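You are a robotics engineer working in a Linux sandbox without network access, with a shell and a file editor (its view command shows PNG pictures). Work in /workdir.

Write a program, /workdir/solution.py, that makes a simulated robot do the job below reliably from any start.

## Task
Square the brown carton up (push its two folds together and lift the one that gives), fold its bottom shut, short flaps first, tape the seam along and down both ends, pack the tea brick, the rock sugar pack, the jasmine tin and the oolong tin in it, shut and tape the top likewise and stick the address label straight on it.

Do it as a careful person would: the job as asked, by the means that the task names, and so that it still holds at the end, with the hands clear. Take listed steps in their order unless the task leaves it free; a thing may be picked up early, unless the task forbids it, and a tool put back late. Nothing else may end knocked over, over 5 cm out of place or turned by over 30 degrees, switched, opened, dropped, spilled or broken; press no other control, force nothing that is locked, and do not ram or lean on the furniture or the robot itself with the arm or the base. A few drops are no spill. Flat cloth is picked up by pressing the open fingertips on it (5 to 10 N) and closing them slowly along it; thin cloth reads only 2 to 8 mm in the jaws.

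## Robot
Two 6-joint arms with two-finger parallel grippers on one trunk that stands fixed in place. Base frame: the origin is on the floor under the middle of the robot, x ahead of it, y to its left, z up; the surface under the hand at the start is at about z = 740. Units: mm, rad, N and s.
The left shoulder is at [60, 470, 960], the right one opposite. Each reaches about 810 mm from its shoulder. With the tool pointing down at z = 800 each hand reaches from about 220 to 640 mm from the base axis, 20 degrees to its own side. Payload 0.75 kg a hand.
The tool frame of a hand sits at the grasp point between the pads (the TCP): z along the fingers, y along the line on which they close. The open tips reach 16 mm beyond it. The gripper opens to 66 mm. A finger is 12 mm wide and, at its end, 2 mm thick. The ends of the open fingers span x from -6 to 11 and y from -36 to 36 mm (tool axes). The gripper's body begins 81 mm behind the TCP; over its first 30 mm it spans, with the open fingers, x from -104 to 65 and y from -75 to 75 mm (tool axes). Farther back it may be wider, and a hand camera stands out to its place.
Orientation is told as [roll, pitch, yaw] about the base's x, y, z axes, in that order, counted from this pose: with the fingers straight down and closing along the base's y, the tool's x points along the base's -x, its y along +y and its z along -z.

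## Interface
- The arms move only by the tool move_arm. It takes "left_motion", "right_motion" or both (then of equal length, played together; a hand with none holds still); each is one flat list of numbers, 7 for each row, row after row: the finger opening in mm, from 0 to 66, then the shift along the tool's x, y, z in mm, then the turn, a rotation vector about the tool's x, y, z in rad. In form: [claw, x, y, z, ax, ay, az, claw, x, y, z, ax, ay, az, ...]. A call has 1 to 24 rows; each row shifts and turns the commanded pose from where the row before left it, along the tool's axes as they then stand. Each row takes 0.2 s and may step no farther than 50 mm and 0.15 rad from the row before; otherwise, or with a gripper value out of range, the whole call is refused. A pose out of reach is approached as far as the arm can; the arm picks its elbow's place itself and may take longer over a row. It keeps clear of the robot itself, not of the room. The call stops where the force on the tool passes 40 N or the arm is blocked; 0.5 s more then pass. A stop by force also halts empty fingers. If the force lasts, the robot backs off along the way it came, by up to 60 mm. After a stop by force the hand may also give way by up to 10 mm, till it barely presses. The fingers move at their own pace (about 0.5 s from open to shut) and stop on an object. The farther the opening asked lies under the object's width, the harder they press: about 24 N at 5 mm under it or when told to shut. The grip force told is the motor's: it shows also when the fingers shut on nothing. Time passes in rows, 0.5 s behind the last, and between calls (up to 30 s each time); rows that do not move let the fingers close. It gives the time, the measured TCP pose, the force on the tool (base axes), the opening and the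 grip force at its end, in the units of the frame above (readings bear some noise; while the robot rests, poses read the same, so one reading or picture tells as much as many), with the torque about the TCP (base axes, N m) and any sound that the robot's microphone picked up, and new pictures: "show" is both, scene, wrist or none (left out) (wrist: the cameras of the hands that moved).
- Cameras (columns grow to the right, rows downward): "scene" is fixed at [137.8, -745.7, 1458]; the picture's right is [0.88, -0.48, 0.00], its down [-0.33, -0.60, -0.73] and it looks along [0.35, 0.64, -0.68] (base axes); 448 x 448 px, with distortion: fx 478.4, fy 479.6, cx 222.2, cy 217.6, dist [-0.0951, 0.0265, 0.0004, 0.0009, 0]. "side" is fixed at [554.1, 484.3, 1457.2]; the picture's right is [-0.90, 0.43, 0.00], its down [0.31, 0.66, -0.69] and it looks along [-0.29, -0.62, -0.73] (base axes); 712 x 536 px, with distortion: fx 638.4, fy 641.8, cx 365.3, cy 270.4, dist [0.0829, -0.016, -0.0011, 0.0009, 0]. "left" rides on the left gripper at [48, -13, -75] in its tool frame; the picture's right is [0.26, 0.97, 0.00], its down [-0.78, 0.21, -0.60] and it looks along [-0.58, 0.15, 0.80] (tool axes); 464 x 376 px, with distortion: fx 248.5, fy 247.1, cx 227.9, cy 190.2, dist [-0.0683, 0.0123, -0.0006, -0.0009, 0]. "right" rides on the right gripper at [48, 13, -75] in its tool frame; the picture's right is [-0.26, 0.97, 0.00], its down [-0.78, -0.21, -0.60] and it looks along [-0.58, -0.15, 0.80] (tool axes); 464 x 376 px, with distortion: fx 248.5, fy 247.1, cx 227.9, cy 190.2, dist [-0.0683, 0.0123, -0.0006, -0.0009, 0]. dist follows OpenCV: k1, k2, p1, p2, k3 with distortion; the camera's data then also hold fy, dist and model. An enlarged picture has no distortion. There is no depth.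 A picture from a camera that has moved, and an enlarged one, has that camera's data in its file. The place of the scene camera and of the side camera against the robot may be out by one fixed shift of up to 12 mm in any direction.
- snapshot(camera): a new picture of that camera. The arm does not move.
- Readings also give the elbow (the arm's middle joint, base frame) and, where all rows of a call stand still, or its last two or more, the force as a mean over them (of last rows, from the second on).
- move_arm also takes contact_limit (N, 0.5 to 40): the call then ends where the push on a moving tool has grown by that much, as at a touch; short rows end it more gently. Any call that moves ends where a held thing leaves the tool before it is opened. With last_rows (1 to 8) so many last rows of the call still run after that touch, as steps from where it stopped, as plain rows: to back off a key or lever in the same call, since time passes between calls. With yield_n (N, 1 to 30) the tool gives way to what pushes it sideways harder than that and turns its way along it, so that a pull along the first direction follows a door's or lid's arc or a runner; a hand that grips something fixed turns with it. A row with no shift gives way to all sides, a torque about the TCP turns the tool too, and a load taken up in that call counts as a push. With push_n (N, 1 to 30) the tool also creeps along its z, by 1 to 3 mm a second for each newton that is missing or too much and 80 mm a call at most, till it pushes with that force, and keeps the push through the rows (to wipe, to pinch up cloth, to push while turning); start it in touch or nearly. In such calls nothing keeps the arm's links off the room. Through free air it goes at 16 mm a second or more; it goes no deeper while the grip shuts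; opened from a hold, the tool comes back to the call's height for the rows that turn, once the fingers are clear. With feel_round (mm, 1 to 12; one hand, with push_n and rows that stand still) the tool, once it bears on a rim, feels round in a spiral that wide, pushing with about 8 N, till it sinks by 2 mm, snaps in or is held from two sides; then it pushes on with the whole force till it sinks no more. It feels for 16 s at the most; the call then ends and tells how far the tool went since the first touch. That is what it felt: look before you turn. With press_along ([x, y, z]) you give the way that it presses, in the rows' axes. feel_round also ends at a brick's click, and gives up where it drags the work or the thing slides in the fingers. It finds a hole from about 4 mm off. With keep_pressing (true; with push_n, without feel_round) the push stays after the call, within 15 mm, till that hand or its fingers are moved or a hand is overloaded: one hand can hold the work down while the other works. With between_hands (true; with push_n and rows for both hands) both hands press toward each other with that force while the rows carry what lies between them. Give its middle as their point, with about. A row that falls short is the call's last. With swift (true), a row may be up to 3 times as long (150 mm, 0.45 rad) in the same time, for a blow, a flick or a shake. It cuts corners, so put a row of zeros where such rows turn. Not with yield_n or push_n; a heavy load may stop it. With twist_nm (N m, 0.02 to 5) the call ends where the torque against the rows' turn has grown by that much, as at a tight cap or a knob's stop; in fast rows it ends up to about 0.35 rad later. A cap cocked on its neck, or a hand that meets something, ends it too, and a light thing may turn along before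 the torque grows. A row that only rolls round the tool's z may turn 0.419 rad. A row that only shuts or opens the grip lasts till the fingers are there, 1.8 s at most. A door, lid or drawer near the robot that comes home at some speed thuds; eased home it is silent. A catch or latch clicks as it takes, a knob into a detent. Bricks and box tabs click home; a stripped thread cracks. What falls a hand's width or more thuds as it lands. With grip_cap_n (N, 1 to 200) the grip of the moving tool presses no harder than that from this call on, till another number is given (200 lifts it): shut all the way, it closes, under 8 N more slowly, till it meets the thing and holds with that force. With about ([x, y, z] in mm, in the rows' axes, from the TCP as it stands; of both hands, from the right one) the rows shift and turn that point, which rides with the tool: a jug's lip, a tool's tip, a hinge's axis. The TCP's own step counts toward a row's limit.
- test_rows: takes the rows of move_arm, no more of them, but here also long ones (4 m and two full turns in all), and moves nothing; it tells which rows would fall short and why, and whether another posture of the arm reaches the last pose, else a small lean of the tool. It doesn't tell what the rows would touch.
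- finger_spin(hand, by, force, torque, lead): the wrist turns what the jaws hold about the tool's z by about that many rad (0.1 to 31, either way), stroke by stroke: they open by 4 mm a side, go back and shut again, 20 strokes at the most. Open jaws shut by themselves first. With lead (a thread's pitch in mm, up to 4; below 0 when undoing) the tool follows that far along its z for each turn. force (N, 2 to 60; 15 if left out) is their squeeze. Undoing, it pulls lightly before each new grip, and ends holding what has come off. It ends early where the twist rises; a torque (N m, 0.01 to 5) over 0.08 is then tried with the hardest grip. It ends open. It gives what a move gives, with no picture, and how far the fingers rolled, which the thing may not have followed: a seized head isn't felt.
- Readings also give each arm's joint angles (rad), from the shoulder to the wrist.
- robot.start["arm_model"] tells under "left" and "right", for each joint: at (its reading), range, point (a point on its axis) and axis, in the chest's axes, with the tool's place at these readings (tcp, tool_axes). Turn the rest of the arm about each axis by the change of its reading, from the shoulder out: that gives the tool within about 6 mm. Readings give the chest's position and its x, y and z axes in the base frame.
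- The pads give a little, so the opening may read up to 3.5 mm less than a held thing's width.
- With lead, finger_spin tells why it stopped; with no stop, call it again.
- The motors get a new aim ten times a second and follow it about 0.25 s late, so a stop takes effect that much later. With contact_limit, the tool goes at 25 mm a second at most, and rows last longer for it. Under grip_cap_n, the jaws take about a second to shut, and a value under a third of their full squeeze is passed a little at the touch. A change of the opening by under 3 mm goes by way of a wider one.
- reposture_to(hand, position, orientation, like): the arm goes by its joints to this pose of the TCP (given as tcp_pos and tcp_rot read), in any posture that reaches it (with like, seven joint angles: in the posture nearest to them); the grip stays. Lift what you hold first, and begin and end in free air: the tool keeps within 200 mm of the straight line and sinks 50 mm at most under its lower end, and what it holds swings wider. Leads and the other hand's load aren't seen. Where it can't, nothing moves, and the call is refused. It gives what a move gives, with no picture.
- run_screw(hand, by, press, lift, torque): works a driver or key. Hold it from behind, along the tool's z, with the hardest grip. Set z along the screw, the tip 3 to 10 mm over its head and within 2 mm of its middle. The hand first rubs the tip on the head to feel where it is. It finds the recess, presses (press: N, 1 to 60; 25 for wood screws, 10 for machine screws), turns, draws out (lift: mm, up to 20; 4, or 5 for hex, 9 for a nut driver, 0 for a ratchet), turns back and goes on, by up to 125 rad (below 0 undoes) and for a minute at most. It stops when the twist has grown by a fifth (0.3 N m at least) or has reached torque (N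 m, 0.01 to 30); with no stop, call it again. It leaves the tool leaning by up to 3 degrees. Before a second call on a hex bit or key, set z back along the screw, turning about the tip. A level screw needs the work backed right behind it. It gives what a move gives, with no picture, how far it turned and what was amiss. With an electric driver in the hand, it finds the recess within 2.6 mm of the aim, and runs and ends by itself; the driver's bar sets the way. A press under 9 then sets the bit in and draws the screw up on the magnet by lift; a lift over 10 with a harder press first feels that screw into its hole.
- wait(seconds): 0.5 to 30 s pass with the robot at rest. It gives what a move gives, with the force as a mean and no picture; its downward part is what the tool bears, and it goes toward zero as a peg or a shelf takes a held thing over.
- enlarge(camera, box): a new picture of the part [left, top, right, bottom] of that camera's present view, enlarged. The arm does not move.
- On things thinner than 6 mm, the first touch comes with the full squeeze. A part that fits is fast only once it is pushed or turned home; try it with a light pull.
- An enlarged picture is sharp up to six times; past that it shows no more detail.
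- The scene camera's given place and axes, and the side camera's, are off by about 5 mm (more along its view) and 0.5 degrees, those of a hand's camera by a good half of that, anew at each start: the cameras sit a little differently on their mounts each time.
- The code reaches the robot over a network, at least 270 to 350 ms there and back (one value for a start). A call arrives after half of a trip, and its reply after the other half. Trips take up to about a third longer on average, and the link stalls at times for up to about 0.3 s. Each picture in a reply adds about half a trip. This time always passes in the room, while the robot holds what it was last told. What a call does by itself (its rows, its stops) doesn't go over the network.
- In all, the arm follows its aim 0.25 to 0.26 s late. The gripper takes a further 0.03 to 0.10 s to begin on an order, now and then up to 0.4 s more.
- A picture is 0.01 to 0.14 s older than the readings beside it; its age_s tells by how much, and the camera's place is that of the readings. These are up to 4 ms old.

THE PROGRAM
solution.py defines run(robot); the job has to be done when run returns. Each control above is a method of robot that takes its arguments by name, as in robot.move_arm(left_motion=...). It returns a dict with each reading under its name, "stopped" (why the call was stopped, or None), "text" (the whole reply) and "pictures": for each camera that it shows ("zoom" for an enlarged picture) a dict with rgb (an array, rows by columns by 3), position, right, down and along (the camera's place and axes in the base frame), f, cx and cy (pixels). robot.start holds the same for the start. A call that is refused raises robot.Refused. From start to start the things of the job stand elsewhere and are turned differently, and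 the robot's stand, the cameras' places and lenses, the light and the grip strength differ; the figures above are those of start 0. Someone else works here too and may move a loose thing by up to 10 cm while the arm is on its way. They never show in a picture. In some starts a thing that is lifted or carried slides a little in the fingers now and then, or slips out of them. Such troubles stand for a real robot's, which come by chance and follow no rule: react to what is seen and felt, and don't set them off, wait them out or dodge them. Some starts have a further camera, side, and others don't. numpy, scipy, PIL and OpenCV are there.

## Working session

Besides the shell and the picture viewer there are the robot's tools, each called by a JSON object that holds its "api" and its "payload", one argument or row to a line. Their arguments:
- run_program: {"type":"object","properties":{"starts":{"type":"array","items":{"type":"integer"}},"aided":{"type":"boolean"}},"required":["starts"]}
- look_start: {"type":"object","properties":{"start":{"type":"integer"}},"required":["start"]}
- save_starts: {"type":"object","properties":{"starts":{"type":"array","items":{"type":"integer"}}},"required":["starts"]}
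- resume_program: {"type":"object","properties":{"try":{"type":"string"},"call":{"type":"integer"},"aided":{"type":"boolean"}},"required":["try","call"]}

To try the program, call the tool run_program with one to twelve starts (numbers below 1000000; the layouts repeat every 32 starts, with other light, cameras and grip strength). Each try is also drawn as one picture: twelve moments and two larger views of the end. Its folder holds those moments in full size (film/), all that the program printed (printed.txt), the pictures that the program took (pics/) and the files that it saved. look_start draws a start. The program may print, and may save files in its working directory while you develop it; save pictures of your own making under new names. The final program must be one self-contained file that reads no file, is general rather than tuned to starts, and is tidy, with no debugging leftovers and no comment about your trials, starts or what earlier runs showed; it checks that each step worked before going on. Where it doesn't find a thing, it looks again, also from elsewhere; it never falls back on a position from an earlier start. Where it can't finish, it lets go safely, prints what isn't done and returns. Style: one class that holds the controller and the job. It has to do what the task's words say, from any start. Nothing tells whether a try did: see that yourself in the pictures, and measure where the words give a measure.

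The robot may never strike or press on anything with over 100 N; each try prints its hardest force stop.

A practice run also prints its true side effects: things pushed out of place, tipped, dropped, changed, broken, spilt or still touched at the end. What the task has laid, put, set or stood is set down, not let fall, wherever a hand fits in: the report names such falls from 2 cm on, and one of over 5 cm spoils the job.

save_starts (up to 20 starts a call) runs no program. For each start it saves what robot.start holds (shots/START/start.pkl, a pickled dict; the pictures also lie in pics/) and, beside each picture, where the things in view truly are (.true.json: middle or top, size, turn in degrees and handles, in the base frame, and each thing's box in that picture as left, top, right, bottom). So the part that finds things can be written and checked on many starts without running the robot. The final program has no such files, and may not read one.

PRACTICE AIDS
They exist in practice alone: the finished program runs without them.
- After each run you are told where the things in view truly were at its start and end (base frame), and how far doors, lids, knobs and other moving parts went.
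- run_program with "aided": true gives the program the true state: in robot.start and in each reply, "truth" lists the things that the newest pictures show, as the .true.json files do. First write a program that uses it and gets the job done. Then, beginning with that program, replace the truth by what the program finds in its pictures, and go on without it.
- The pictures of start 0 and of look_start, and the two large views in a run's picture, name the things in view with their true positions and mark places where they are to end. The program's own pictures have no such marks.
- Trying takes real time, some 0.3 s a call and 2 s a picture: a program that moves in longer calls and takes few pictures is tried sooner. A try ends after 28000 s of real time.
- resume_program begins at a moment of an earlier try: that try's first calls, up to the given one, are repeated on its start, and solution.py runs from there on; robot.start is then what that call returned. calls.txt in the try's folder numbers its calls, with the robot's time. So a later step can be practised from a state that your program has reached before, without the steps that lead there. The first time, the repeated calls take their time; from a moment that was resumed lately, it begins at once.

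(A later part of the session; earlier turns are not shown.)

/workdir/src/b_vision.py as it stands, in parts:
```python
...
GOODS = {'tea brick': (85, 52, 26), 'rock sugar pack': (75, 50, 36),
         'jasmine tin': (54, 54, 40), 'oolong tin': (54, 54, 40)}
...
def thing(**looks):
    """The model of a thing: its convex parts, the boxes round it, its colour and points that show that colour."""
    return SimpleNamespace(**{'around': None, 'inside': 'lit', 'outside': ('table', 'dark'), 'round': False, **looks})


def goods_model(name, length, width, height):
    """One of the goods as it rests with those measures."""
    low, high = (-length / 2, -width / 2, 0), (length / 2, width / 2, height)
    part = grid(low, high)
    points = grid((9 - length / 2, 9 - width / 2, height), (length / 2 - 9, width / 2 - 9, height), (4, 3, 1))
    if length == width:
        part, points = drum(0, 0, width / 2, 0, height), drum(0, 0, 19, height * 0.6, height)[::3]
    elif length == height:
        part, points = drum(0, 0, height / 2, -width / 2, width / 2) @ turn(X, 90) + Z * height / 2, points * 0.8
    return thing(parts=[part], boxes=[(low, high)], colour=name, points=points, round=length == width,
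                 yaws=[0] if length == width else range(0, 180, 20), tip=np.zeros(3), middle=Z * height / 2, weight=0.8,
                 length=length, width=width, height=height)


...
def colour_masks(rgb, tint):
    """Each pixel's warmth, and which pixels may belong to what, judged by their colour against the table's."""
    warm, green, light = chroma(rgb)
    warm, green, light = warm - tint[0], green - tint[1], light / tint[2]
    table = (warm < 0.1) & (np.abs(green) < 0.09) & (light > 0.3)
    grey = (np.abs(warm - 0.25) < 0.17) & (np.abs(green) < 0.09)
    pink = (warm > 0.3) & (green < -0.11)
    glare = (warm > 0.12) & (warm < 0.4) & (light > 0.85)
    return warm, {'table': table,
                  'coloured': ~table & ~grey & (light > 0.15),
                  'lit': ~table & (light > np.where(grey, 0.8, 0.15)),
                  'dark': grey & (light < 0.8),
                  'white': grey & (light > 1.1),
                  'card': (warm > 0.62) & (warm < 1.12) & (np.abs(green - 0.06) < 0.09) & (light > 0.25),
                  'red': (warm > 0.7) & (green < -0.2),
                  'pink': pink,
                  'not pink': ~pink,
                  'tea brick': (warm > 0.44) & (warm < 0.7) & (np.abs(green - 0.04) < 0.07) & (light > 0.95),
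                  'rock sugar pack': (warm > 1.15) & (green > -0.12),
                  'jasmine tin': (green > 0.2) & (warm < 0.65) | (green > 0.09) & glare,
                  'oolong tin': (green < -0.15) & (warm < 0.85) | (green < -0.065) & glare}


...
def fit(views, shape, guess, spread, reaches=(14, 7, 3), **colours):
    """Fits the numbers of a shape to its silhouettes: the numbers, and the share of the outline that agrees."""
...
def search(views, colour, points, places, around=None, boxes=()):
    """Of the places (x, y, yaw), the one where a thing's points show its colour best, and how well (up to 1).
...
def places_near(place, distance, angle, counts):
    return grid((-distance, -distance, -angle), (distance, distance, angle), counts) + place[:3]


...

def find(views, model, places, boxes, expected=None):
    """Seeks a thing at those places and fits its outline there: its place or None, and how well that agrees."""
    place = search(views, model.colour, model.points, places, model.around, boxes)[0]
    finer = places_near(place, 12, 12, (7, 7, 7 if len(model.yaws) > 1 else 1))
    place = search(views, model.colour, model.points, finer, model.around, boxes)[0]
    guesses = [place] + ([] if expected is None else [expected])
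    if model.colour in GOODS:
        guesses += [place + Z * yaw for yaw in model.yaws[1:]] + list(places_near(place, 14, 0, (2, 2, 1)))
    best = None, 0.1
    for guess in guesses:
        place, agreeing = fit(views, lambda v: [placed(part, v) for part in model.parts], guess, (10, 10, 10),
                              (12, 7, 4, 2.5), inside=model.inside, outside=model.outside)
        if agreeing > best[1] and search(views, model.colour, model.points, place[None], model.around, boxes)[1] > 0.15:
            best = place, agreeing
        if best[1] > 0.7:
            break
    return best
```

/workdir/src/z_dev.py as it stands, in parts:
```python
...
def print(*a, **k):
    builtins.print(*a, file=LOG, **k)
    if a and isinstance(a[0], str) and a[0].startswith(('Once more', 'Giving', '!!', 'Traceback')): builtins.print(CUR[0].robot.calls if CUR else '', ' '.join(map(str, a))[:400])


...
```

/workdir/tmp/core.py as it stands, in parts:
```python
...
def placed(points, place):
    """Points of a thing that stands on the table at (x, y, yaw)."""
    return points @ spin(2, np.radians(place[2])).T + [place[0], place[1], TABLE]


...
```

```bash
cd /workdir; cat src/g_turn.py src/h_pack.py src/i_label.py src/x_job.py src/y_run.py
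```

```text
    # ------------------------------------------------------------------------------------- moving the whole carton

    def end_ways(self, stops):
        """Poses for a fingertip of each hand at the carton's end walls.

        A stop tells the carton's place, how far off the wall the tip is, where on it (y and z), and its push.
        """
        def way(hand, side, swings, tilts):
            def plan(swing, tilt):
                return [self.on_carton((side * (HALF_LONG + off), y, z), lean(90 + side * 90 + swing, tilt),
                                       X * -side * push, place=place) for place, off, y, z, push in stops]

            return self.choose(hand, plan, swings, tilts, gap=0, ignore=('carton', OTHER[hand]))

        return {'left': way('left', 1, (-10, -20, 0, -30, 10, 22, 34), (60, 66, 54, 72, 48)),
                'right': way('right', -1, (-25, -32, -39, -18, -48, 0), (64, 70, 58, 52))}

    def follow(self, ways):
        """Brings both hands to the start of their ways, and takes them along these together."""
        for hand, way in ways.items():
            self.travel(hand, way[0][:2], 0, margin=30)
        self.settle(*HANDS, within=3)
        for k in range(1, len(ways['left'])):
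            self.move({hand: way[k:k + 1] for hand, way in ways.items()}, step=10)
            self.rep(str(k)); self.tr()  # DEV

    def astray(self, slack=1.0):
        return apart(self.places['carton'], self.homes['carton'], 25 * slack, 9 * slack)

    def slide_carton(self):
        """Slides the standing carton to its work place between two fingertips."""
        start, goal, z = self.places['carton'], self.homes['carton'], self.middle_height() + 10
        stops = [(start, 45, 0, z, 0), (start, 2, 0, z, 0)]
        stops += [(start + way_to(start, goal) * t, 2, 0, z, 7) for t in (0, 0.5, 1)]
        self.follow(self.end_ways(stops + [(goal, 2, 0, z, 0), (goal, 45, 0, z, 0)]))
        self.note_carton(goal)

    def line_up(self, slack=1.0):
        """Looks at the standing carton, and takes it back to its work place if it has strayed from there."""
        self.see_carton(states=[SPRUNG])
        for _ in range(3):
            if not self.astray(slack):
                return
            if self.carton.sealed or min(self.carton.flaps) > 30:
                self.slide_carton()
            else:
                self.stand_up()
            self.see_carton()

    def tip_over(self):
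        """Lifts the carton between two fingertips, off its middle, so that it swings round onto its far wall."""
        self.line_up(2)
        place, near, below = self.places['carton'], 56.0, 25.0
        start, rest = self.middle_height() - below, HALF_WIDE + near
        stops = [(45, near, start, 0), (2, near, start, 0), (2, near, start, 8), (2, near, 200, 8), (2, 45, 168, 8),
                 (2, below, rest, 8), (2, below, rest, 0), (45, below, rest, 0)]
        with self.keeping_out((-92, -170, 0), (92, 190, 340)):
            ways = self.end_ways([(place, *stop) for stop in stops])
        self.follow(ways)
        self.note_carton(place, lying=True, sealed=True, flaps=[0] * 4)

    # ------------------------------------------------------------------------------------------------------ packing

    def gap_around(self, name, places, height):
        """How far one of the goods in each of those places is from the other things, at that height."""
        model = self.models[name]
        rim = model.parts[0] if model.round else ring(model.length / 2, model.width / 2, 0)
        return self.free_around(swept(rim * (1, 1, 0) + Z * height, np.array(places)), (name,))

    def is_free(self, name, places):
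        return (places[:, 0] > self.edge + 45) & (self.gap_around(name, places, 10) > 8)

    def grasp_room(self, hand, name, places, tilt, roll=0):
        """The room for taking a thing up from each of those places, and from all that look alike."""
        model = self.models[name]
        plans = [gripping(model, same, tilt, roll) for place in places for same in alike(model, place)]
        room = self.room(hand, plans, gap=WIDE, ignore=(name, 'table', OTHER[hand])).reshape(len(places), -1)
        return np.minimum(room, self.gap_around(name, places, LABEL_HEIGHT)[:, None] * 2)

    def pick(self, hand, name, tilt, roll=0):
        """Takes up one of the goods, after a last look at it between the open fingers."""
        model, place = self.models[name], self.places[name]
        self.note(name, alike(model, place)[self.grasp_room(hand, name, [place], tilt, roll).argmax()])
        self.park(OTHER[hand])
        self.travel(hand, gripping(model, self.places[name], tilt, roll)[0], WIDE, margin=30)
        self.settle(hand, within=3)
        place = self.places[name] + self.see_again(name, self.snap(hand))
        way = gripping(model, place, tilt, roll)
        self.go(hand, way[1], step=20)
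        self.settle(hand, within=1.5)
        self.go(hand, way[2], step=12)
        self.settle(hand, within=2.5)
        if abs(self.grip(hand, 0) - model.width + 1) > 5:
            self.grip(hand, WIDE)
            self.go(hand, way[0])
            self.fallen.add(name)
            raise Trouble(f'the {name} was missed')
        self.rep('shut', hand); print(self.true_place(name))  # DEV
        position, axes = self.pose(hand)
        self.note(name, place)
        self.hold(hand, name, (placed(np.zeros(3), place) - position) @ axes * [1, 0, 1], axes.T @ turn(Z, place[2]))
        self.go(hand, way[-1], step=20)

    def lower(self, hand, pose):
        """Lowers one of the goods to that pose, or till it rests on something, and lets go of it."""
        arm, width = self.arms[hand], self.models[self.arms[hand].load.name].width
        for up in (32, 22, 12, 0):
            self.go(hand, shifted(pose, Z * up), step=8)
            if self.pose(hand)[0][2] > self.aim(hand)[0][2] + 8:
                break
            if up == 12:
                self.settle(hand)
        if self.opening(hand) < width - 8:
            raise Trouble(f'the {arm.load.name} is not in the hand')
        arm.load = EMPTY
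        self.go(hand, (*self.aim(hand), -Z * 2), step=5)
        self.rep('down', hand)  # DEV
        self.grip(hand, min(width + 9, WIDE))

    def set_down(self, hand, place):
        """Sets the goods that a hand holds on the table."""
        name, pose = self.arms[hand].load.name, self.carrying(hand, placed(np.zeros(3), place), turn(Z, place[2]))
        self.travel(hand, shifted(pose, Z * 65), margin=30)
        self.settle(hand, within=3)
        self.lower(hand, pose)
        self.arms[hand].gap = WIDE
        self.go(hand, (*backed(pose, 20), Z * 0), backed(pose, 70), step=20)
        self.note(name, place)

    def free_hands(self):
        """Puts back whatever a hand still holds."""
        for hand, arm in self.arms.items():
            if arm.load.name == 'tape gun':
                self.lay_gun_down()
            elif arm.load.name:
                self.set_down(hand, self.places[arm.load.name])

    def slide_goods(self, name):
        """Slides a thing that no hand can take, under two fingertips, to where one can."""
        model, place = self.models[name], self.places[name]
        goals = places_near(place, 80, 0 if model.round else 50, (9, 9, 1 if model.round else 7))
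        goals = goals[np.linalg.norm((goals - place)[:, :2], axis=1) > 1]
        goals = goals[np.all([self.is_free(name, place + (goals - place) * t) for t in (0.4, 0.7, 1)], 0)]
        rooms = [self.grasp_room(hand, name, goals, tilt).max(1) for hand, tilt in product(HANDS, (12, 30))]
        merit = np.minimum(np.max(rooms, 0), 22) - np.linalg.norm(goals - place, axis=1) * 0.05

        def plan(hand, goal, swing, tilt):
            ahead = bearing(np.r_[place[:2], 0] - SHOULDER[hand]) + swing
            way = [by_tip(placed(Z * model.height, place + change), lean(ahead + change[2], tilt), TIP_EDGE)
                   for change in np.linspace(0, goal - place, 4)]
            return [shifted(way[0], Z * 35), *way, shifted(way[-1], Z * 35)]

        options = list(product(HANDS, goals[np.argsort(-merit)[:25]], (0, 20, -20, 40, -40), (30, 42, 54)))
        rooms = [self.room(hand, [plan(*option) for option in options if option[0] == hand], gap=26,
                           ignore=(name, OTHER[hand])) for hand in HANDS]
        best = (np.minimum(rooms, 14) - np.linspace(0, 8, len(options) // 2)).argmax()
        if np.ravel(rooms)[best] < 0:
            raise Trouble(f'there is no room to take the {name}')
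        hand, way = options[best][0], plan(*options[best])
        print('   slide', name, np.ravel(rooms)[best], options[best])  # DEV
        self.park(OTHER[hand])
        self.travel(hand, way[0], 26, margin=30)
        self.settle(hand)
        self.go(hand, (*way[1], -Z * 5), (*way[2], unit(way[2][0] - way[1][0]) * 2 - Z * 5), *way[3:5], step=9)
        self.go(hand, (*way[5], Z * 0), step=15)
        self.note(name, options[best][1])

    def carry(self, name, goals):
        """Moves one of the goods to the first of the goals that leaves room, or at least to where it can be taken."""
        plans = []
        for hand, tilt, roll in product(HANDS, (20, 32, 8, 44), (0, 180)):
            taking = min(self.grasp_room(hand, name, [self.places[name]], tilt, roll).max(), 16) - len(plans) * 0.5
            if taking > max([4] + [plan[0] for plan in plans]):
                room = np.minimum(self.grasp_room(hand, name, goals, tilt, roll), taking)
                k, way = np.unravel_index(room.argmax(), room.shape)
                plans.append((room.max(), hand, tilt, roll, alike(self.models[name], goals[k])[way]))
        room, hand, tilt, roll, goal = max(plans, key=lambda plan: plan[0], default=[0] * 5)
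        if room < 4:
            return self.slide_goods(name)
        print('   carry', name, room, hand, tilt, roll, goal)  # DEV
        self.pick(hand, name, tilt, roll)
        self.set_down(hand, goal)

    def set_aside(self, name):
        """Moves one of the goods to the left, as far as a hand can take it."""
        self.free_hands()
        self.see(name)
        spots = grid((300, -60, -90), (540, 270, 60), (9, 12, 1 if self.models[name].round else 6))
        reach = np.linalg.norm(spots[:, :2] - SHOULDER['left'][:2], axis=1)
        self.carry(name, spots[reach.argsort()][(self.is_free(name, spots) & (reach < 660))[reach.argsort()]])

    def gather(self):
        """Fetches the goods that only the right hand can reach, before the carton stands in its way."""
        for name, _ in product(GOODS, range(3)):
            if np.linalg.norm(self.places[name][:2] - SHOULDER['left'][:2]) > 690:
                self.attempt(self.set_aside, name)

    def bring_near(self, name):
        """A step toward a place where the right hand can take a thing in the way that fits into the carton."""
        spots = grid((260, -80, 0), (500, 100, 165), (13, 10, 1 if self.models[name].round else 12))
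        spots = spots[self.is_free(name, spots)]
        room = self.grasp_room('right', name, spots, SLOTS[name][3]).max(1)
        if (room > 14).sum() > 2:
            return self.carry(name, spots[np.argsort(-room)[:min(25, (room > 14).sum())]])
        others = [other for other in GOODS if other in self.obstacles and other != name]
        if not others:
            raise Trouble(f'there is no room to pass the {name} on')
        self.set_aside(min(others, key=lambda other: np.linalg.norm(self.places[other][:2] - (370, -20))))

    def lower_in(self, name):
        """Sets what the right hand holds on the carton's floor; the hand passes between the flaps on a slant."""
        x, y, yaw, _ = SLOTS[name]

        def above(up):
            point = np.array([x, y, 2 * BOARD + 1 + up]) - heading(yaw) * np.clip((up - 85) / 2, 0, 40)
            place = self.places['carton']
            return self.carrying('right', placed(point, place), turn(Z, place[2] + yaw))

        self.travel('right', above(215), margin=30)
        self.see_carton(('left',))
        if self.astray(1.3):
            raise Trouble('the carton has been moved')
        way = [above(up) for up in (215, 165, 110, 85, 50)]
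        for pose in way[1:]:
            self.go('right', pose, step=14)
            self.settle('right')
        self.lower('right', above(0))
        self.tr(); print(self.true_place(name), placed((x, y, 0), self.places['carton']))  # DEV
        self.go('right', (*way[-1], Z * 0), *way[-2::-1], step=14)

    def in_carton(self):
        """The goods whose colour a look from above finds in the carton."""
        self.park('left')
        view = self.look_at('right', placed(Z * 25, self.places['carton']), (320, 370, 420), (0, 8), margin=35)
        pixels = project(view, placed(grid((-100, -70, 30), (100, 70, 30), (41, 29, 1)), self.places['carton']))
        print('   in carton', {name: int(sample(view.masks[name], pixels).sum()) for name in GOODS})  # DEV
        return [name for name in GOODS if sample(view.masks[name], pixels).sum() > 25]

    def pack_one(self, name):
        self.free_hands()
        if self.astray():
            self.line_up()
        if name in self.fallen and name in self.in_carton():
            return self.obstacles.pop(name, None)
        for _ in range(6):
            if self.grasp_room('right', name, [self.see(name)], SLOTS[name][3]).max() > 6:
                self.pick('right', name, SLOTS[name][3])
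                return self.lower_in(name)
            self.bring_near(name)
        raise Trouble(f'the {name} cannot be brought within reach')

    def pack(self):
        self.attempt(self.line_up)
        for name in GOODS:
            self.attempt(self.pack_one, name, tries=6)
        self.attempt(self.in_carton)  # DEV

    # ---------------------------------------------------------------------------------------------------- labelling

    def label_ways(self):
        """The left hand's poses that peel the label off by its free end, and those that lay it on the far flap."""
        place, top = self.places['label'], self.top_height()

        def ways(skew, roll, pitch):
            def axes(pitch):
                return turn(Y, pitch) @ turn(Z, skew) @ frame(X, Y * roll)

            taking = [by_tip(placed((x, 0, LABEL_HEIGHT + z), place), turn(Z, place[2]) @ axes(pitch + more))
                      for x, z, more in ((-38, -2, 0), (-36, 12, 3), (-30, 30, 5), (-25, 55, 5), (-30, 110, 0))]
            laying = [self.on_carton(LABEL_SPOT + (x, 0, top + z), turn(Z, 180) @ axes(17))[:2]
                      for x, z in ((26, 70), (26, 44), (32, 30), (36, 18), (37, 9), (60, 12), (90, 30))]
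            return [backed(taking[0], 40)] + taking, laying

        options = list(product((0, -12, 20, -20, 28, -28, -36), (1, -1), (20, 15, 27)))
        takings, layings = zip(*(ways(*option) for option in options))
        room = np.minimum(self.room('left', takings, gap=24, ignore=('label',)),
                          self.room('left', layings, gap=0, ignore=('carton',)))
        best = (np.minimum(room, 20) - np.abs(options) @ (0.1, 0, 0.1)).argmax()
        self.left_room = room[best], options[best]  # DEV
        if room[best] < -8:
            raise Trouble('the left hand has no room to take the label')
        return takings[best], layings[best]

    def find_label(self, views, parts):
        """By how much a label of that shape is shifted and turned from its spot on the carton's top."""
        def shape(change):
            moved = [part @ turn(Z, change[2]).T + (change[0], change[1], self.top_height()) for part in parts]
            return [placed(part + LABEL_SPOT, self.places['carton']) for part in moved]

        fits = [fit(views, shape, (0, y, yaw), (8, 8, 6), (12, 6, 2.5), inside='white', outside=('coloured', 'table'))
                for y, yaw in product((0, -14, 14), (0, -12, 12))]
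        change, agreeing = max(fits, key=lambda result: result[1])
        self.seen = views, change, agreeing, shape(change); print('   label', change, round(agreeing, 2))
        if agreeing < 0.3:
            raise Trouble('the label is not where it should be')
        return change

    def pressing_label(self, along, up=0.0, force=0.0):
        return self.on_carton(LABEL_SPOT + (along - up * 0.6, 0, self.top_height() + up), lean(0, 28), (0, 0, -force), TIP_EDGE)

    def take_label(self):
        """Brings the label over its spot, and returns the poses that lay it down from there."""
        self.see('label')
        taking, laying = self.label_ways()
        self.travel('left', taking[0], 24)
        self.settle('left')
        self.see_again('label', self.snap('left', *self.fixed))
        self.go('left', taking[1], step=10)
        self.settle('left', within=1.5)
        self.grip('left', 0)
        self.go('left', *taking[2:], step=8)
        self.arms['left'].load = HELD_LABEL
        try:
            self.travel('left', laying[0], margin=30)
        finally:
            self.arms['left'].load = EMPTY
        self.settle('left', within=1.5)
        self.travel('right', self.pressing_label(-25, 130)[:2], WIDE, show='wrist')
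        change = self.find_label([self.view('right', self.reading['pictures']['right'])], hanging_label((26, 0, 70))); lab(self, 'over')
        spot, twist = placed(LABEL_SPOT, self.places['carton']), turn(Z, -change[2])
        seen = spot + turn(Z, self.places['carton'][2]) @ (0, change[1], 0)
        return [(spot + twist @ (position - seen), twist @ axes) for position, axes in laying]

    def stick_label(self, laying):
        """Lays the label down from its far end. The right fingers hold it while the left ones come off its glue."""
        self.go('left', *laying[:2], step=6)
        self.settle('left', within=1.5)
        self.go('left', *laying[2:5], step=5); lab(self, 'laid')
        self.arms['right'].gap = 40
        self.go('right', self.pressing_label(-25, 15))
        self.go('right', self.pressing_label(-25, 0, 7), step=6); lab(self, 'held'); self.rep()
        self.grip('left', 8)
        self.go('left', *laying[5:], step=5); lab(self, 'off')
        self.go('right', self.pressing_label(-25, 12), step=10)
        self.park('left')

    def press_label(self):
        """Presses the label on all over, and checks that it lies straight."""
        self.travel('right', self.pressing_label(-40, 12)[:2], margin=10)
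        for gap, alongs in ((46, (-40, -13, 13, 40)), (0, (40, 13, -13, -40))):
            self.grip('right', gap)
            for along in alongs:
                self.go('right', *(self.pressing_label(along, *press) for press in ((10, 0), (0, 8), (0, 8), (10, 0))), step=9)
        self.go('right', self.pressing_label(-40, 60))
        self.see_carton()
        view = self.look_at('right', placed(LABEL_SPOT + Z * self.top_height(), self.places['carton']), (200, 260), (10, 25))
        change = self.find_label([view], [grid((-50, -35, 0), (50, 35, 0.2))]); lab(self, 'end')
        if abs(change[2]) > 6:
            raise Trouble('the label is not straight')

    def label(self):
        self.attempt(self.line_up)
        self.stick_label(self.attempt(self.take_label))
        self.attempt(self.press_label)

    # ------------------------------------------------------------------------------------------------------ the job

    def steps(self):
        def tried(step):
            return partial(self.attempt, step)

        return [('finding the things', tried(self.survey)), ('fetching the far goods', self.gather),
                ('squaring the carton up', self.square_up), ('standing it bottom up', tried(self.stand_up)),
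                ('shutting the bottom', tried(self.shut)), ('taping the bottom', self.tape),
                ('tipping the carton over', tried(self.tip_over)), ('standing it upright', tried(self.stand_up)),
                ('packing the goods', self.pack), ('shutting the top', tried(self.shut)), ('taping the top', self.tape),
                ('sticking the label on', self.label), ('clearing the hands away', tried(self.park))]

    def let_go(self):
        """Takes the hands off the work, puts back what they hold and parks them."""
        for step in [partial(self.back_off, hand) for hand in HANDS] + [self.free_hands, self.park]:
            with suppress(Trouble, self.robot.Refused):
                step()

    def do_job(self):
        steps = self.steps()
        for k, (_, step) in enumerate(steps):
            try:
                step()
            except Trouble as trouble:
                print(f'Giving up, as {trouble}. Not done: {", ".join(name for name, _ in steps[k:])}.')
                return self.let_go()
        print('The carton is packed, taped and labelled.')


def run(robot):
    Packer(robot).do_job()
```

```bash
cd /workdir; cat src/z_dev.py
```

```text
# DEV -------------------------------------------------------------------------------------------------------------
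import pickle, glob, time, traceback
np.set_printoptions(precision=1, suppress=True, linewidth=200)


TRUE = {'tape gun': 'red tape gun', 'label': 'address label', **{g: g for g in GOODS}}
WATCH = set(TRUE.values()) | {'brown carton'}
CUR = []


class Proxy:
    def __init__(s, robot):
        s.robot, s.start, s.Refused, s.calls, s.T, s.new = robot, robot.start, robot.Refused, 0, {}, {}
        s.note(robot.start)

    def note(s, r):
        s.new = {t['name']: t for t in r.get('truth', [])} or s.new
        for k, t in s.new.items():
            o = s.T.get(k)
            if o and 'centre' in t and 'centre' in o and k in WATCH:
                d = np.array(t['centre']) - o['centre']
                if np.linalg.norm(d[:2]) > 25 and abs(d[2]) < 4 and t['centre'][2] < 850 and CUR and not any(a.load.name for a in CUR[0].arms.values()):
                    print('   JUMP', s.calls, k, d, round(t['yaw'] - o['yaw']))
        s.T.update(s.new)

    def __getattr__(s, k):
        def f(**a):
            s.calls += 1
            if time.time() > DEADLINE: raise SystemError('out of real time')
            r = getattr(s.robot, k)(**a)
            s.note(r)
            return r
        return f


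class Dev(Packer):
    def save(s, tag):
        d = {k: v for k, v in s.__dict__.items() if k not in ("robot", "reading") and not callable(v)}
        pickle.dump((s.robot.calls, d, {k: v for k, v in s.reading.items() if k != 'pictures'}, s.robot.T), open(f'st_{tag}.pkl', 'wb'))
        print(f'[{tag} call {s.robot.calls} t {s.reading["clock"]:.0f} cpu {time.process_time():.0f}]')

    def load(s, path):
        s.robot.calls, d, s.reading, T = pickle.load(open(path, 'rb'))
        for a in d['arms'].values():
            if not hasattr(a.load, 'weight'): a.load = EMPTY
        d['models'] = {k: min(MODELS[k], key=lambda m: np.abs(m.parts[0] - v.parts[0]).sum() if m.parts[0].shape == v.parts[0].shape else 1e9) for k, v in d['models'].items()}
        s.__dict__.update(d); s.robot.T = {**T, **s.robot.T}

    def tr(s, tag=''):
        T = s.robot.T; c = T.get('brown carton'); e = ''
        if c and not s.carton.lying:
            P = s.places['carton']; d = np.array(c['centre'][:2]) - P[:2]; yaw = P[2] + wrap(c['yaw'] - P[2], 180)
            n = heading(yaw + 90)[:2]; d = d - n * 81.5 * np.sign(d @ n)
            e = 'off(a,y,yaw) %.0f %.0f %.0f z %.0f tilt %.0f' % (d @ heading(P[2])[:2], d @ heading(P[2] + 90)[:2], yaw - P[2], c['centre'][2], c['tilt'])
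        print('   ', tag, e or c and (np.array(c['centre']), c['yaw'], c['tilt']), ' '.join(''.join(w[0] for w in k.split()[2:4]).upper() + '=%.0f' % t['now'] for k, t in sorted(T.items()) if 'now' in t and abs(t['now']) > 1.5 and k.split()[2:4] not in (['back', 'wall'], ['right', 'wall'])))

    def cs(s, tag=''):
        T = s.robot.new; g = lambda n: np.array(T['brown carton' + n]['centre']) if 'brown carton' + n in T else None
        e = None
        for p, q, k in ((' left wall', ' right wall', 0), (' front wall', ' back wall', 0)):
            if g(p) is not None and g(q) is not None: e = ((g(p) + g(q)) / 2)[:2] - s.places['carton'][:2]
        print(s.robot.calls, tag, 'seen', s.seen[1], 'agree %.2f' % s.seen[2], 'true-seen', e); s.tr('   ')

    def rep(s, tag='', *hands):
        print(s.robot.calls, tag, *[f"{h[0]} F{np.round(s.reading[h + '_force'])} lag{(s.pose(h)[0] - s.aim(h)[0]).round()} g{s.opening(h):.0f}" for h in hands or HANDS], [l[-12:] for l in s.reading['text'].split('\n') if 'heard' in l] or '')


def begin(robot, resume=None):
    if resume is None:
        return Dev(Proxy(robot))
    job = Dev.__new__(Dev); job.robot = Proxy(robot)
    job.load(glob.glob(f'/workdir/runs/{resume[0]:03d}_start{resume[1]}/st_{resume[2]}.pkl')[0])
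    return job


def guarded(f):
    def run(robot):
        try:
            f(robot)
        except Exception:
            print(traceback.format_exc()); builtins.print(traceback.format_exc()[-400:])
    return run


def true_gun(s):
    t = s.robot.new.get('red tape gun')
    if not t or s.arms['right'].load.name != 'tape gun': return ''
    o, a = s.carried('right')
    return 'true-held handle', np.array(t['handles'][0]) - (o + a @ [0, 0, 29]), 'centre', np.array(t['centre']) - (o + a @ [93.5, 17, 29]), 'tilt', t['tilt'], round(np.degrees(np.arccos(a[2, 2])))
Dev.true_gun = true_gun


def gun_rep(s, first=0, tag=''):
    P = s.places['carton']; R = turn(Z, P[2]); f = lambda p: (p - placed(Z * s.top_height(), P)) @ R
    a = s.aim('right'); t = s.robot.new.get('red tape gun'); e = ''
    if t:
        h, c = np.array(t['handles'][0]), np.array(t['centre']); A = s.carried('right')[1]
        u, w = unit(A @ [93.5, 17, 0]), unit(c - h); A = rotation(np.cross(u, w)) @ A; d = A[:, 0] @ R
        roller = f(h + A @ [235, -33.5, 0]); C = s.robot.new.get('brown carton')
        if C:
            yaw = P[2] + wrap(C['yaw'] - P[2], 180); n = heading(yaw + 90); o = np.r_[C['centre'][:2], 0]
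            o = o - n * 81.5 * np.sign((o - np.r_[P[:2], 0]) @ n)
            roller = (h + A @ [235, -33.5, 0] - o - Z * (TABLE + s.top_height())) @ turn(Z, yaw)
        e = 'TRUE %s phi %.0f dip %.0f' % (roller.round(), np.degrees(np.arctan2(-d[0], d[2])) % 360, np.degrees(np.arcsin(d[1])))
    print(s.robot.calls, tag, 'aim', f(a[0] + a[1] @ s.arms['right'].load.tip).round(), 'at', f(s.tip('right')).round(), 'F', (s.reading['right_force'] @ R).round(), e, ''.join(w[0] for w in ' '.join(s.sounds[first:]).replace(',', '').split() if w in ('rip', 'snap')).upper(), s.brief())
Dev.gun_rep = gun_rep


def brief(s):
    c = s.robot.new.get('brown carton')
    if not c: return ''
    P = s.places['carton']; d = np.array(c['centre'][:2]) - P[:2]; yaw = P[2] + wrap(c['yaw'] - P[2], 180)
    n = heading(yaw + 90)[:2]; d = d - n * 81.5 * np.sign(d @ n)
    return 'box %.0f %.0f %.0f' % (d @ heading(P[2])[:2], d @ heading(P[2] + 90)[:2], yaw - P[2])
Dev.brief = brief



def true_place(s, name):
    t = s.robot.new.get(name)
    return t and (np.array(t['centre']), t['yaw'], t['tilt'])
Dev.true_place = true_place


def zoom(j, cam, p, half=45):
    v = j.snap(cam)[0]; c = project(v, p).clip(half, v.size - half - 1)
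    j.robot.enlarge(camera=cam, box=[int(c[0]-half), int(c[1]-half), int(c[0]+half), int(c[1]+half)])


def lab(j, tag):
    t = j.robot.new.get('address label'); P = j.places['carton']; R = turn(Z, P[2]); f = lambda p: ((np.array(p) - placed(Z * j.top_height(), P)) @ R).round()
    print(j.robot.calls, tag, t and (f(t['centre']), 'yaw', round(wrap(t['yaw'] - P[2] + 90, 180)), 'tilt', t['tilt'], t['foot_top_z']), 'tip', f(j.tip('left')), 'F', np.round(j.reading['left_force']), j.brief(), j.sounds[-1:] if 'heard' in j.reading['text'] else '')


def quiet(j):
    j.rep = j.tr = j.cs = j.gun_rep = lambda *a: None


import builtins, sys
LOG = open('log.txt', 'w', buffering=1)
def print(*a, **k):
    builtins.print(*a, file=LOG, **k)
    if a and isinstance(a[0], str) and a[0].startswith(('Once more', 'Giving', '!!', 'Traceback')): builtins.print(CUR[0].robot.calls if CUR else '', ' '.join(map(str, a))[:400])


def spotted(s, name, views, found):
    t = s.robot.T.get(TRUE.get(name)); out = []
    for place, agreeing, model in found:
        e = ''
        if place is not None and t:
            ref = np.array(t['handles'][0] if name == 'tape gun' else t['centre'])
            e = 'err %s yaw %.0f tilt %.0f' % ((place[:2] - ref[:2]).round(), wrap(place[2] - t['yaw'], 90 if name == 'label' else 180), t['tilt'])
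        out.append('%s %.2f %s' % (None if place is None else place.round(), agreeing, e))
    print(s.robot.calls, 'spot', name, len(views), ' | '.join(out))
Dev.spotted = spotted


def true_flat(s):
    c = s.robot.T.get('brown carton')
    return np.r_[(np.array(c['centre']) + heading(c['yaw']) * 80)[:2], c['yaw']] if c else np.zeros(3)
Dev.true_flat = true_flat


def job(robot, resume=None, stop=99):
    j = begin(robot, resume); CUR.append(j)
    first = int(resume[2]) + 1 if resume else 0
    for k, (name, step) in enumerate(j.steps()):
        if k < first: continue
        if k > stop: break
        print(f'==== {k} {name}')
        try:
            step()
        except Trouble as t:
            print(f'!! step {k} {name}: {t}', [f.name for f in traceback.extract_tb(t.__traceback__)][2:])
            j.save('fail'); j.snap(*j.cameras)
            return j
        j.save(str(k))
    builtins.print('done', j.robot.calls, 'calls, cpu %.0f' % time.process_time())
    return j
```

```bash
cd /workdir; cat tmp/off.py; ls runs | tail -14; for s in 3 31 13; do echo == $s; grep -n "sugar\|in carton" runs/105_start$s/log.txt | head -20; done; ls tmp/*.py | tr '\n' ' '
```

```text
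import sys,time,pickle,json,glob,os; sys.path.insert(0,'tmp')
os.system('cat src/[a-x]_*.py > tmp/core.py')
from core import *
np.set_printoptions(precision=1,suppress=True,linewidth=200)
def load(n,s,tag):
    c,d,r,T=pickle.load(open(f'runs/{n:03d}_start{s}/st_{tag}.pkl','rb')); j=Packer.__new__(Packer); j.__dict__.update(d); j.reading=r; j.T=T; return j
def draw(v,shapes=(),z=1.0,gain=1.3):
    im=cv2.resize((v.rgb*gain).clip(0,255).astype(np.uint8),None,fx=z,fy=z,interpolation=cv2.INTER_CUBIC)
    for parts in shapes:
        for p in outline(v,parts)[1]: cv2.circle(im,tuple(((p+.5)*z*8-4).astype(int)),6,(0,255,0),-1,shift=3)
    return im
def sheet(ims,cols,out='tmp/o.png'):
    h,w=max(i.shape[0] for i in ims),max(i.shape[1] for i in ims); S=np.zeros((-(-len(ims)//cols)*h,cols*w,3),np.uint8)
    for k,i in enumerate(ims): S[k//cols*h:k//cols*h+i.shape[0],k%cols*w:k%cols*w+i.shape[1]]=i; cv2.putText(S,str(k),(k%cols*w+3,k//cols*h+14),0,.5,(255,255,0))
    cv2.imwrite(out,S[...,::-1])
def pic_view(j,path,s,flipped=False):
    from PIL import Image
    d=json.load(open(path[:-4]+'.json')); d['rgb']=np.array(Image.open(path).convert('RGB')); name=path.split('_')[-1][:-4]
    v=make_view(d); v.camera=name
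    if name in HANDS:
        st=pickle.load(open(f'shots/{s%32}/start.pkl','rb')); A0=Rotation.from_euler('xyz',st[name+'_tcp_rot']).as_matrix()@DOWN; v0=make_view(st['pictures'][name])
        A=v.told[1]@v0.told[1].T@A0; p=v.told[0]-A@A0.T@(v0.told[0]-st[name+'_tcp_pos'])
        v.tool=p,A; v.joints=inverse(name,p,A,flipped)[0]
    j.locate(v); v.warmth,v.masks=colour_masks(v.rgb,np.median(j.cameras[name].tints or [PLAIN_TINT],0)); return v
103_start2
104_start22
105_start1
105_start13
105_start14
105_start16
105_start18
105_start2
105_start22
105_start26
105_start3
105_start31
105_start5
105_start9
== 3
6:40 spot rock sugar pack 27 None 0.10 
7:42 spot rock sugar pack 3 [513. 302. 165.] 0.70 err [-1.  2.] yaw -1 tilt 0 | [512. 297. 159.] 0.34 err [-2. -3.] yaw -7 tilt 0 | [ 539. -350.   36.] 0.10 err [  25. -650.] yaw 50 tilt 0
== 31
6:38 spot rock sugar pack 27 None 0.10 
7:40 spot rock sugar pack 3 [ 583. -390.  154.] 0.14 err [  86. -552.] yaw 75 tilt 0 | None 0.10  | None 0.10 
12:44 spot rock sugar pack 3 [ 582. -406.  116.] 0.22 err [  85. -568.] yaw 37 tilt 0
14:50 spot rock sugar pack 3 [ 582. -406.  116.] 0.24 err [  85. -568.] yaw 37 tilt 0
16:56 spot rock sugar pack 3 None 0.10 
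17:58 spot rock sugar pack 3 [ 585. -406.  135.] 0.15 err [  88. -568.] yaw 56 tilt 0 | None 0.10  | [529. 233.  49.] 0.13 err [32. 71.] yaw -30 tilt 0
19:65 spot rock sugar pack 3 None 0.10  | [494. 129.  70.] 0.20 err [ -3. -33.] yaw -9 tilt 0 | [486. 105.  92.] 0.28 err [-11. -57.] yaw 13 tilt 0
20:69 spot rock sugar pack 3 [497. 163.  80.] 0.63 err [0. 1.] yaw 1 tilt 0 | None 0.10  | [ 567. -287.  299.] 0.11 err [  70. -449.] yaw 40 tilt 0
21:   carry rock sugar pack 16.0 left 20 0 [300. 210.   0.]
22:72 spot rock sugar pack 1 [499. 163.  78.] 0.95 err [2. 1.] yaw -1 tilt 0
197:441 spot rock sugar pack 3 [ 533. -412.  293.] 0.12 err [ 236. -623.] yaw -68 tilt 0
198:445 spot rock sugar pack 3 None 0.10 
199:447 spot rock sugar pack 3 None 0.10  | None 0.10  | None 0.10 
200:448 spot rock sugar pack 3 [299. 212.   0.] 0.92 err [2. 1.] yaw -1 tilt 0 | None 0.10  | None 0.10 
201:   carry rock sugar pack 16.0 left 20 0 [400.  60.  30.]
202:450 spot rock sugar pack 1 [298. 212.   0.] 0.90 err [1. 1.] yaw -1 tilt 0
206:467 spot rock sugar pack 3 [400.  61.  31.] 0.78 err [2. 1.] yaw 1 tilt 0
207:470 spot rock sugar pack 1 [400.  60.  31.] 1.00 err [ 2. -0.] yaw 1 tilt 0
220:   in carton {'tea brick': 107, 'rock sugar pack': 203, 'jasmine tin': 0, 'oolong tin': 8}
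245:   in carton {'tea brick': 134, 'rock sugar pack': 108, 'jasmine tin': 72, 'oolong tin': 41}
== 13
6:39 spot rock sugar pack 27 [432. 264. 201.] 0.67 err [-8. -2.] yaw 0 tilt 0
207:411 spot rock sugar pack 3 [433. 263.  21.] 0.71 err [-7. -3.] yaw 0 tilt 0
208:   carry rock sugar pack 16.0 left 20 0 [440.  60.  30.]
209:413 spot rock sugar pack 1 [436. 266.  21.] 0.93 err [-4.  0.] yaw 0 tilt 0
213:   in carton {'tea brick': 115, 'rock sugar pack': 105, 'jasmine tin': 0, 'oolong tin': 0}
232:   in carton {'tea brick': 135, 'rock sugar pack': 128, 'jasmine tin': 62, 'oolong tin': 25}
tmp/a.py tmp/board.py tmp/c1.py tmp/c2.py tmp/c3.py tmp/c4.py tmp/cal1.py tmp/cal2.py tmp/cal3.py tmp/cal4.py tmp/clr.py tmp/col.py tmp/col2.py tmp/core.py tmp/d1.py tmp/d10.py tmp/d11.py tmp/d12.py tmp/d13.py tmp/d14.py tmp/d15.py tmp/d2.py tmp/d3.py tmp/d4.py tmp/d5.py tmp/d6.py tmp/d7.py tmp/d8.py tmp/d9.py tmp/dry.py tmp/e103.py tmp/e104.py tmp/err1.py tmp/fr.py tmp/fr2.py tmp/fric.py tmp/g1.py tmp/g2.py tmp/g3.py tmp/g4.py tmp/g5.py tmp/g6.py tmp/g7.py tmp/k1.py tmp/k2.py tmp/k3.py tmp/k4.py tmp/lay.py tmp/mklay.py tmp/off.py tmp/ov.py tmp/pack.py tmp/pack2.py tmp/pack3.py tmp/pack4.py tmp/run.py tmp/stiff.py tmp/stiff2.py tmp/stiff3.py tmp/t1.py tmp/t2.py tmp/t3.py tmp/t4.py tmp/t5.py tmp/v1.py tmp/v2.py tmp/v3.py tmp/w.py 
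```

```bash
cd /workdir; cat runs/105_start3/log.txt | cut -c1-220 | head -70
```

```text
==== 0 finding the things
40 spot tape gun 27 [ 481. -507.   32.] 0.44 err [1. 3.] yaw 1 tilt 0
40 spot board 27 [ 759. -215.   -5.] 0.35 
40 spot label 27 [650. 160. -26.] 0.53 err [-2.  2.] yaw 1 tilt 0
40 spot tea brick 27 [473.  84. 287.] 0.63 err [1. 1.] yaw -0 tilt 0
40 spot rock sugar pack 27 None 0.10 
42 spot rock sugar pack 3 [513. 302. 165.] 0.70 err [-1.  2.] yaw -1 tilt 0 | [512. 297. 159.] 0.34 err [-2. -3.] yaw -7 tilt 0 | [ 539. -350.   36.] 0.10 err [  25. -650.] yaw 50 tilt 0
42 spot jasmine tin 27 [349. 101. -62.] 0.62 err [2. 3.] yaw -59 tilt 0
42 spot oolong tin 27 [475. 214. -15.] 0.68 err [1. 2.] yaw -33 tilt 0
[0 call 42 t 171 cpu 42]
==== 1 fetching the far goods
[1 call 42 t 171 cpu 42]
==== 2 squaring the carton up
46 flat [ 472.1 -167.5  -90.1] true [-2.1 -2.5  0.1] change [-92.1 -72.5   0.1] 1.0
   JUMP 51 brown carton [-64. -32.   0.] 22
57 flat [ 439.3 -192.4  -67.3] true [-2.  -2.2  0.3] change [-59.3   2.4 -28.7] 1.0
69 flat [ 438.1 -184.4  -73.2] true [-0.7 -2.1  0.2] change [-58.1  -5.6 -22.8] 1.0
79 flat [ 441.3 -183.6  -72.7] true [-2.9 -1.9 -0.3] change [-61.3  -6.4 -23.3] 1.0
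90 flat [ 438.8 -178.7  -74.7] true [-1.1 -2.6 -0.3] change [-58.8 -11.3 -21.3] 1.0
   touch left -1.0 [-3.3 -2.5 -0.5]
   touch right -0.3 [-3.3 -2.5 -0.5]
Once more, as the arm stopped: stopped in row 4 (left hand): the force on the tool passed its limit at 40 N (the readings are from after the stop); the commanded pose is now the measured one.
124 flat [ 442.6 -185.9  -74.5] true [-1.5 -2.   0.5] change [-62.6   5.9 -21.5] 1.0
134 flat [ 441.  -184.2  -75.7] true [-2.6 -2.4 -0.3] change [-61.    4.2 -20.3] 1.0
145 flat [ 439.6 -179.6  -76.5] true [-2.3 -1.   0.5] change [-59.6 -10.4 -19.5] 1.0
156 flat [ 439.3 -180.7  -77.3] true [-2.3 -1.3  0.3] change [-59.3  -9.3 -18.7] 1.0
166 flat [ 439.9 -179.4  -76.8] true [-1.9 -2.6 -0.2] change [-59.9 -10.6 -19.2] 1.0
   touch left -1.3 [-1.6 -2.6  0.3]
   touch right -0.6 [-1.6 -2.6  0.3]
Once more, as the arm stopped: stopped in row 3 (left hand): the force on the tool passed its limit at 41 N (the readings are from after the stop); the commanded pose is now the measured one.
198 flat [ 441.6 -182.   -76.4] true [-1.3 -2.6  0.4] change [-61.6   2.  -19.6] 1.0
208 flat [ 443.  -180.4  -75.8] true [-2.7 -2.2 -0.2] change [-63.   -9.6 -20.2] 1.0
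218 flat [ 443.5 -180.8  -75.6] true [-3.2 -1.8 -0.4] change [-63.5   0.8 -20.4] 1.0
229 flat [ 443.3 -179.7  -75.5] true [-1.6 -1.6  0.5] change [-63.3 -10.3 -20.5] 1.0
239 flat [ 443.8 -178.7  -75. ] true [-2.1 -1.6 -0. ] change [-63.8 -11.3 -21. ] 1.0
   touch left -0.8 [-2.6 -2.4 -0.1]
   touch right -0.1 [-2.6 -2.4 -0.1]
Once more, as the arm stopped: stopped in row 4 (left hand): the force on the tool passed its limit at 40 N (the readings are from after the stop); the commanded pose is now the measured one.
269 flat [ 444.1 -177.6  -74.9] true [-2.4 -2.7 -0.1] change [-64.1 -12.4 -21.1] 1.0
279 flat [ 443.  -177.7  -75. ] true [-1.3 -2.6 -0. ] change [-63.  -12.3 -21. ] 1.0
290 flat [ 444.1 -178.3  -75.2] true [-2.4 -2.   0.2] change [-64.1 -11.7 -20.8] 1.0
300 flat [ 445.1 -178.3  -75.2] true [-2.4 -2.   0.2] change [-65.1 -11.7 -20.8] 1.0
311 flat [ 444.6 -178.6  -75.4] true [-1.9 -2.7  0.4] change [-64.6 -11.4 -20.6] 1.0
   touch left -0.6 [-2.8 -2.9 -0.2]
   touch right 8.1 [-2.8 -2.9 -0.2]
Once more, as the right fingertips came down on something.
341 flat [ 447.  -178.1  -74.8] true [-3.3 -2.2 -0.2] change [-67.  -11.9 -21.2] 1.0
351 flat [ 444.1 -178.7  -75.4] true [-1.4 -1.6  0.4] change [-64.1 -11.3 -20.6] 1.0
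363 flat [ 443.  -178.2  -76. ] true [-2.7 -1.4  0. ] change [-63.  -11.8 -20. ] 1.0
375 flat [ 444.1 -177.4  -75.8] true [-2.7 -3.3 -0.2] change [-64.1 -12.6 -20.2] 1.0
389 flat [ 444.2 -178.6  -75.3] true [-0.4 -1.7  0.3] change [-64.2 -11.4 -20.7] 1.0
   touch left -1.3 [-2.  -2.9 -0.3]
   touch right 0.3 [-2.  -2.9 -0.3]
Once more, as the arm stopped: stopped in row 5 (left hand): the force on the tool passed its limit at 40 N (the readings are from after the stop); the commanded pose is now the measured one.
420 flat [ 446.5 -183.5  -75.9] true [-3.2 -2.2 -0.1] change [-66.5 -16.5  -8.1] 1.0
431 flat [ 438.7 -173.7  -67.6] true [-2.7 -2.5 -0.4] change [-58.7 -16.3 -28.4] 1.0
441 flat [ 440.5 -169.5  -73.5] true [-2.1 -2.1  0.5] change [-60.5 -20.5 -22.5] 1.0
451 flat [ 441.1 -171.8  -75. ] true [-2.4 -1.5 -0. ] change [-61.1 -18.2 -21. ] 1.0
461 flat [ 440.5 -170.6  -75.1] true [-2.8 -1.7  0.1] change [-60.5 -19.4 -20.9] 1.0
   touch left -1.7 [-3.4 -2.4 -0.2]
   touch right -0.4 [-3.4 -2.4 -0.2]
!! step 2 squaring the carton up: the arm stopped: stopped in row 4 (left hand): the force on the tool passed its limit at 40 N (the readings are from after the stop); the commanded pose is now the measured one ['attempt
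[fail call 486 t 1084 cpu 74]
```

```bash
cd /workdir; python3 - <<'E'
import re
p='src/b_vision.py'; s=open(p).read()
s=s.replace("""                  'rock sugar pack': (warm > 1.15) & (green > -0.12),
""","""                  'rock sugar pack': (warm > np.where(green < 0.02, 0.7, 1.15)) & (green > -0.12) & (light > 0.5),
""")
old=s[s.index("def find(views, model"):]
new='''def find(views, model, places, boxes, expected=None):
    """Seeks a thing at those places and fits its outline at the likeliest: its place or None, and how well that agrees."""
    def likeliest(among):
        return search(views, model.colour, model.points, among, model.around, boxes)

    best, guesses = (None, model.least), [] if expected is None else [expected]
    for _ in range(3):
        place = likeliest(places_near(likeliest(places)[0], 12, 12, (7, 7, 7 if len(model.yaws) > 1 else 1)))[0]
        guesses = [place] + guesses
        if model.colour in GOODS:
            guesses += [place + Z * yaw for yaw in model.yaws[1:]] + list(places_near(place, 14, 0, (2, 2, 1)))
        for guess in guesses:
            fitted, agreeing = fit(views, lambda v: [placed(part, v) for part in model.parts], guess, (10, 10, 10),
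                                   (12, 7, 4, 2.5), inside=model.inside, outside=model.outside)
            if agreeing > best[1] and likeliest(fitted[None])[1] > 0.15:
                best = fitted, agreeing
            if best[1] > 0.7:
                break
        places, guesses = places[np.linalg.norm((places - place)[:, :2], axis=1) > 60], []
        if best[0] is not None or not len(places):
            break
    return best
'''
s=s.replace(old,new)
s=s.replace("""    return SimpleNamespace(**{'around': None, 'inside': 'lit', 'outside': ('table', 'dark'), 'round': False, **looks})""",
"""    usual = {'around': None, 'inside': 'lit', 'outside': ('table', 'dark'), 'round': False, 'least': 0.1}
    return SimpleNamespace(**{**usual, **looks})""")
s=s.replace("""                 length=length, width=width, height=height)""","""                 length=length, width=width, height=height, least=0.3)""")
s=s.replace('''"""The model of a thing: its convex parts, the boxes round it, its colour and points that show that colour."""''',
'''"""The model of a thing: its convex parts, the boxes round it, its colour, points that show that colour, and the
    least share of its outline that has to agree."""''')
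open(p,'w').write(s)
E
ls runs/105_start31/pics | head -40 | tr '\n' ' '; grep -h "spot" runs/105_start*/log.txt | grep -v "tape gun\|board\|label" | awk '{print}' | python3 -c "
import sys,re
for l in sys.stdin:
    for part in l.split('|'):
        m=re.search(r'\] (0\.\d+|1\.00) err \[ *(-?\d+)\. +(-?\d+)\.\]',part)
        if m:
            a=float(m[1]); e=(int(m[2])**2+int(m[3])**2)**.5
            if a<0.45 and e<12: print('right',a,l[:60].strip())
"; cat tmp/v3.py | head -30
```

```text
000_left.json 000_left.png 000_right.json 000_right.png 000_scene.json 000_scene.png 000_side.json 000_side.png 006_scene.json 006_scene.png 007_right.json 007_right.png 008_left.json 008_left.png 009_side.json 009_side.png 010_left.json 010_left.png 011_left.json 011_left.png 013_left.json 013_left.png 014_left.json 014_left.png 018_left.json 018_left.png 021_left.json 021_left.png 024_left.json 024_left.png 025_left.json 025_left.png 027_left.json 027_left.png 032_right.json 032_right.png 033_right.json 033_right.png 035_right.json 035_right.png right 0.41 344 spot rock sugar pack 3 [439.  41.  16.] 0.41 err [-5. -1
right 0.37 41 spot oolong tin 27 [317. 165.  76.] 0.37 err [-2. -6.] ya
right 0.36 361 spot rock sugar pack 3 [398. 219.  93.] 0.36 err [-3. -4
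right 0.41 35 spot rock sugar pack 27 [391. 165.  81.] 0.41 err [ 4. -7
right 0.41 36 spot rock sugar pack 27 [395.  80.  88.] 0.41 err [-5. -3
right 0.44 36 spot oolong tin 27 [297. 169. -19.] 0.44 err [-4.  2.] ya
right 0.31 281 spot tea brick 3 [395. -16.  45.] 0.31 err [-4.  4.] yaw
right 0.34 42 spot rock sugar pack 3 [513. 302. 165.] 0.70 err [-1.  2.
from off import *
for n,s,t in ((101,14,'fail'),(101,7,'5')):
    j=load(n,s,t); print({k:v for k,v in j.reading.items() if 'force' in k or 'gap' in k})
```

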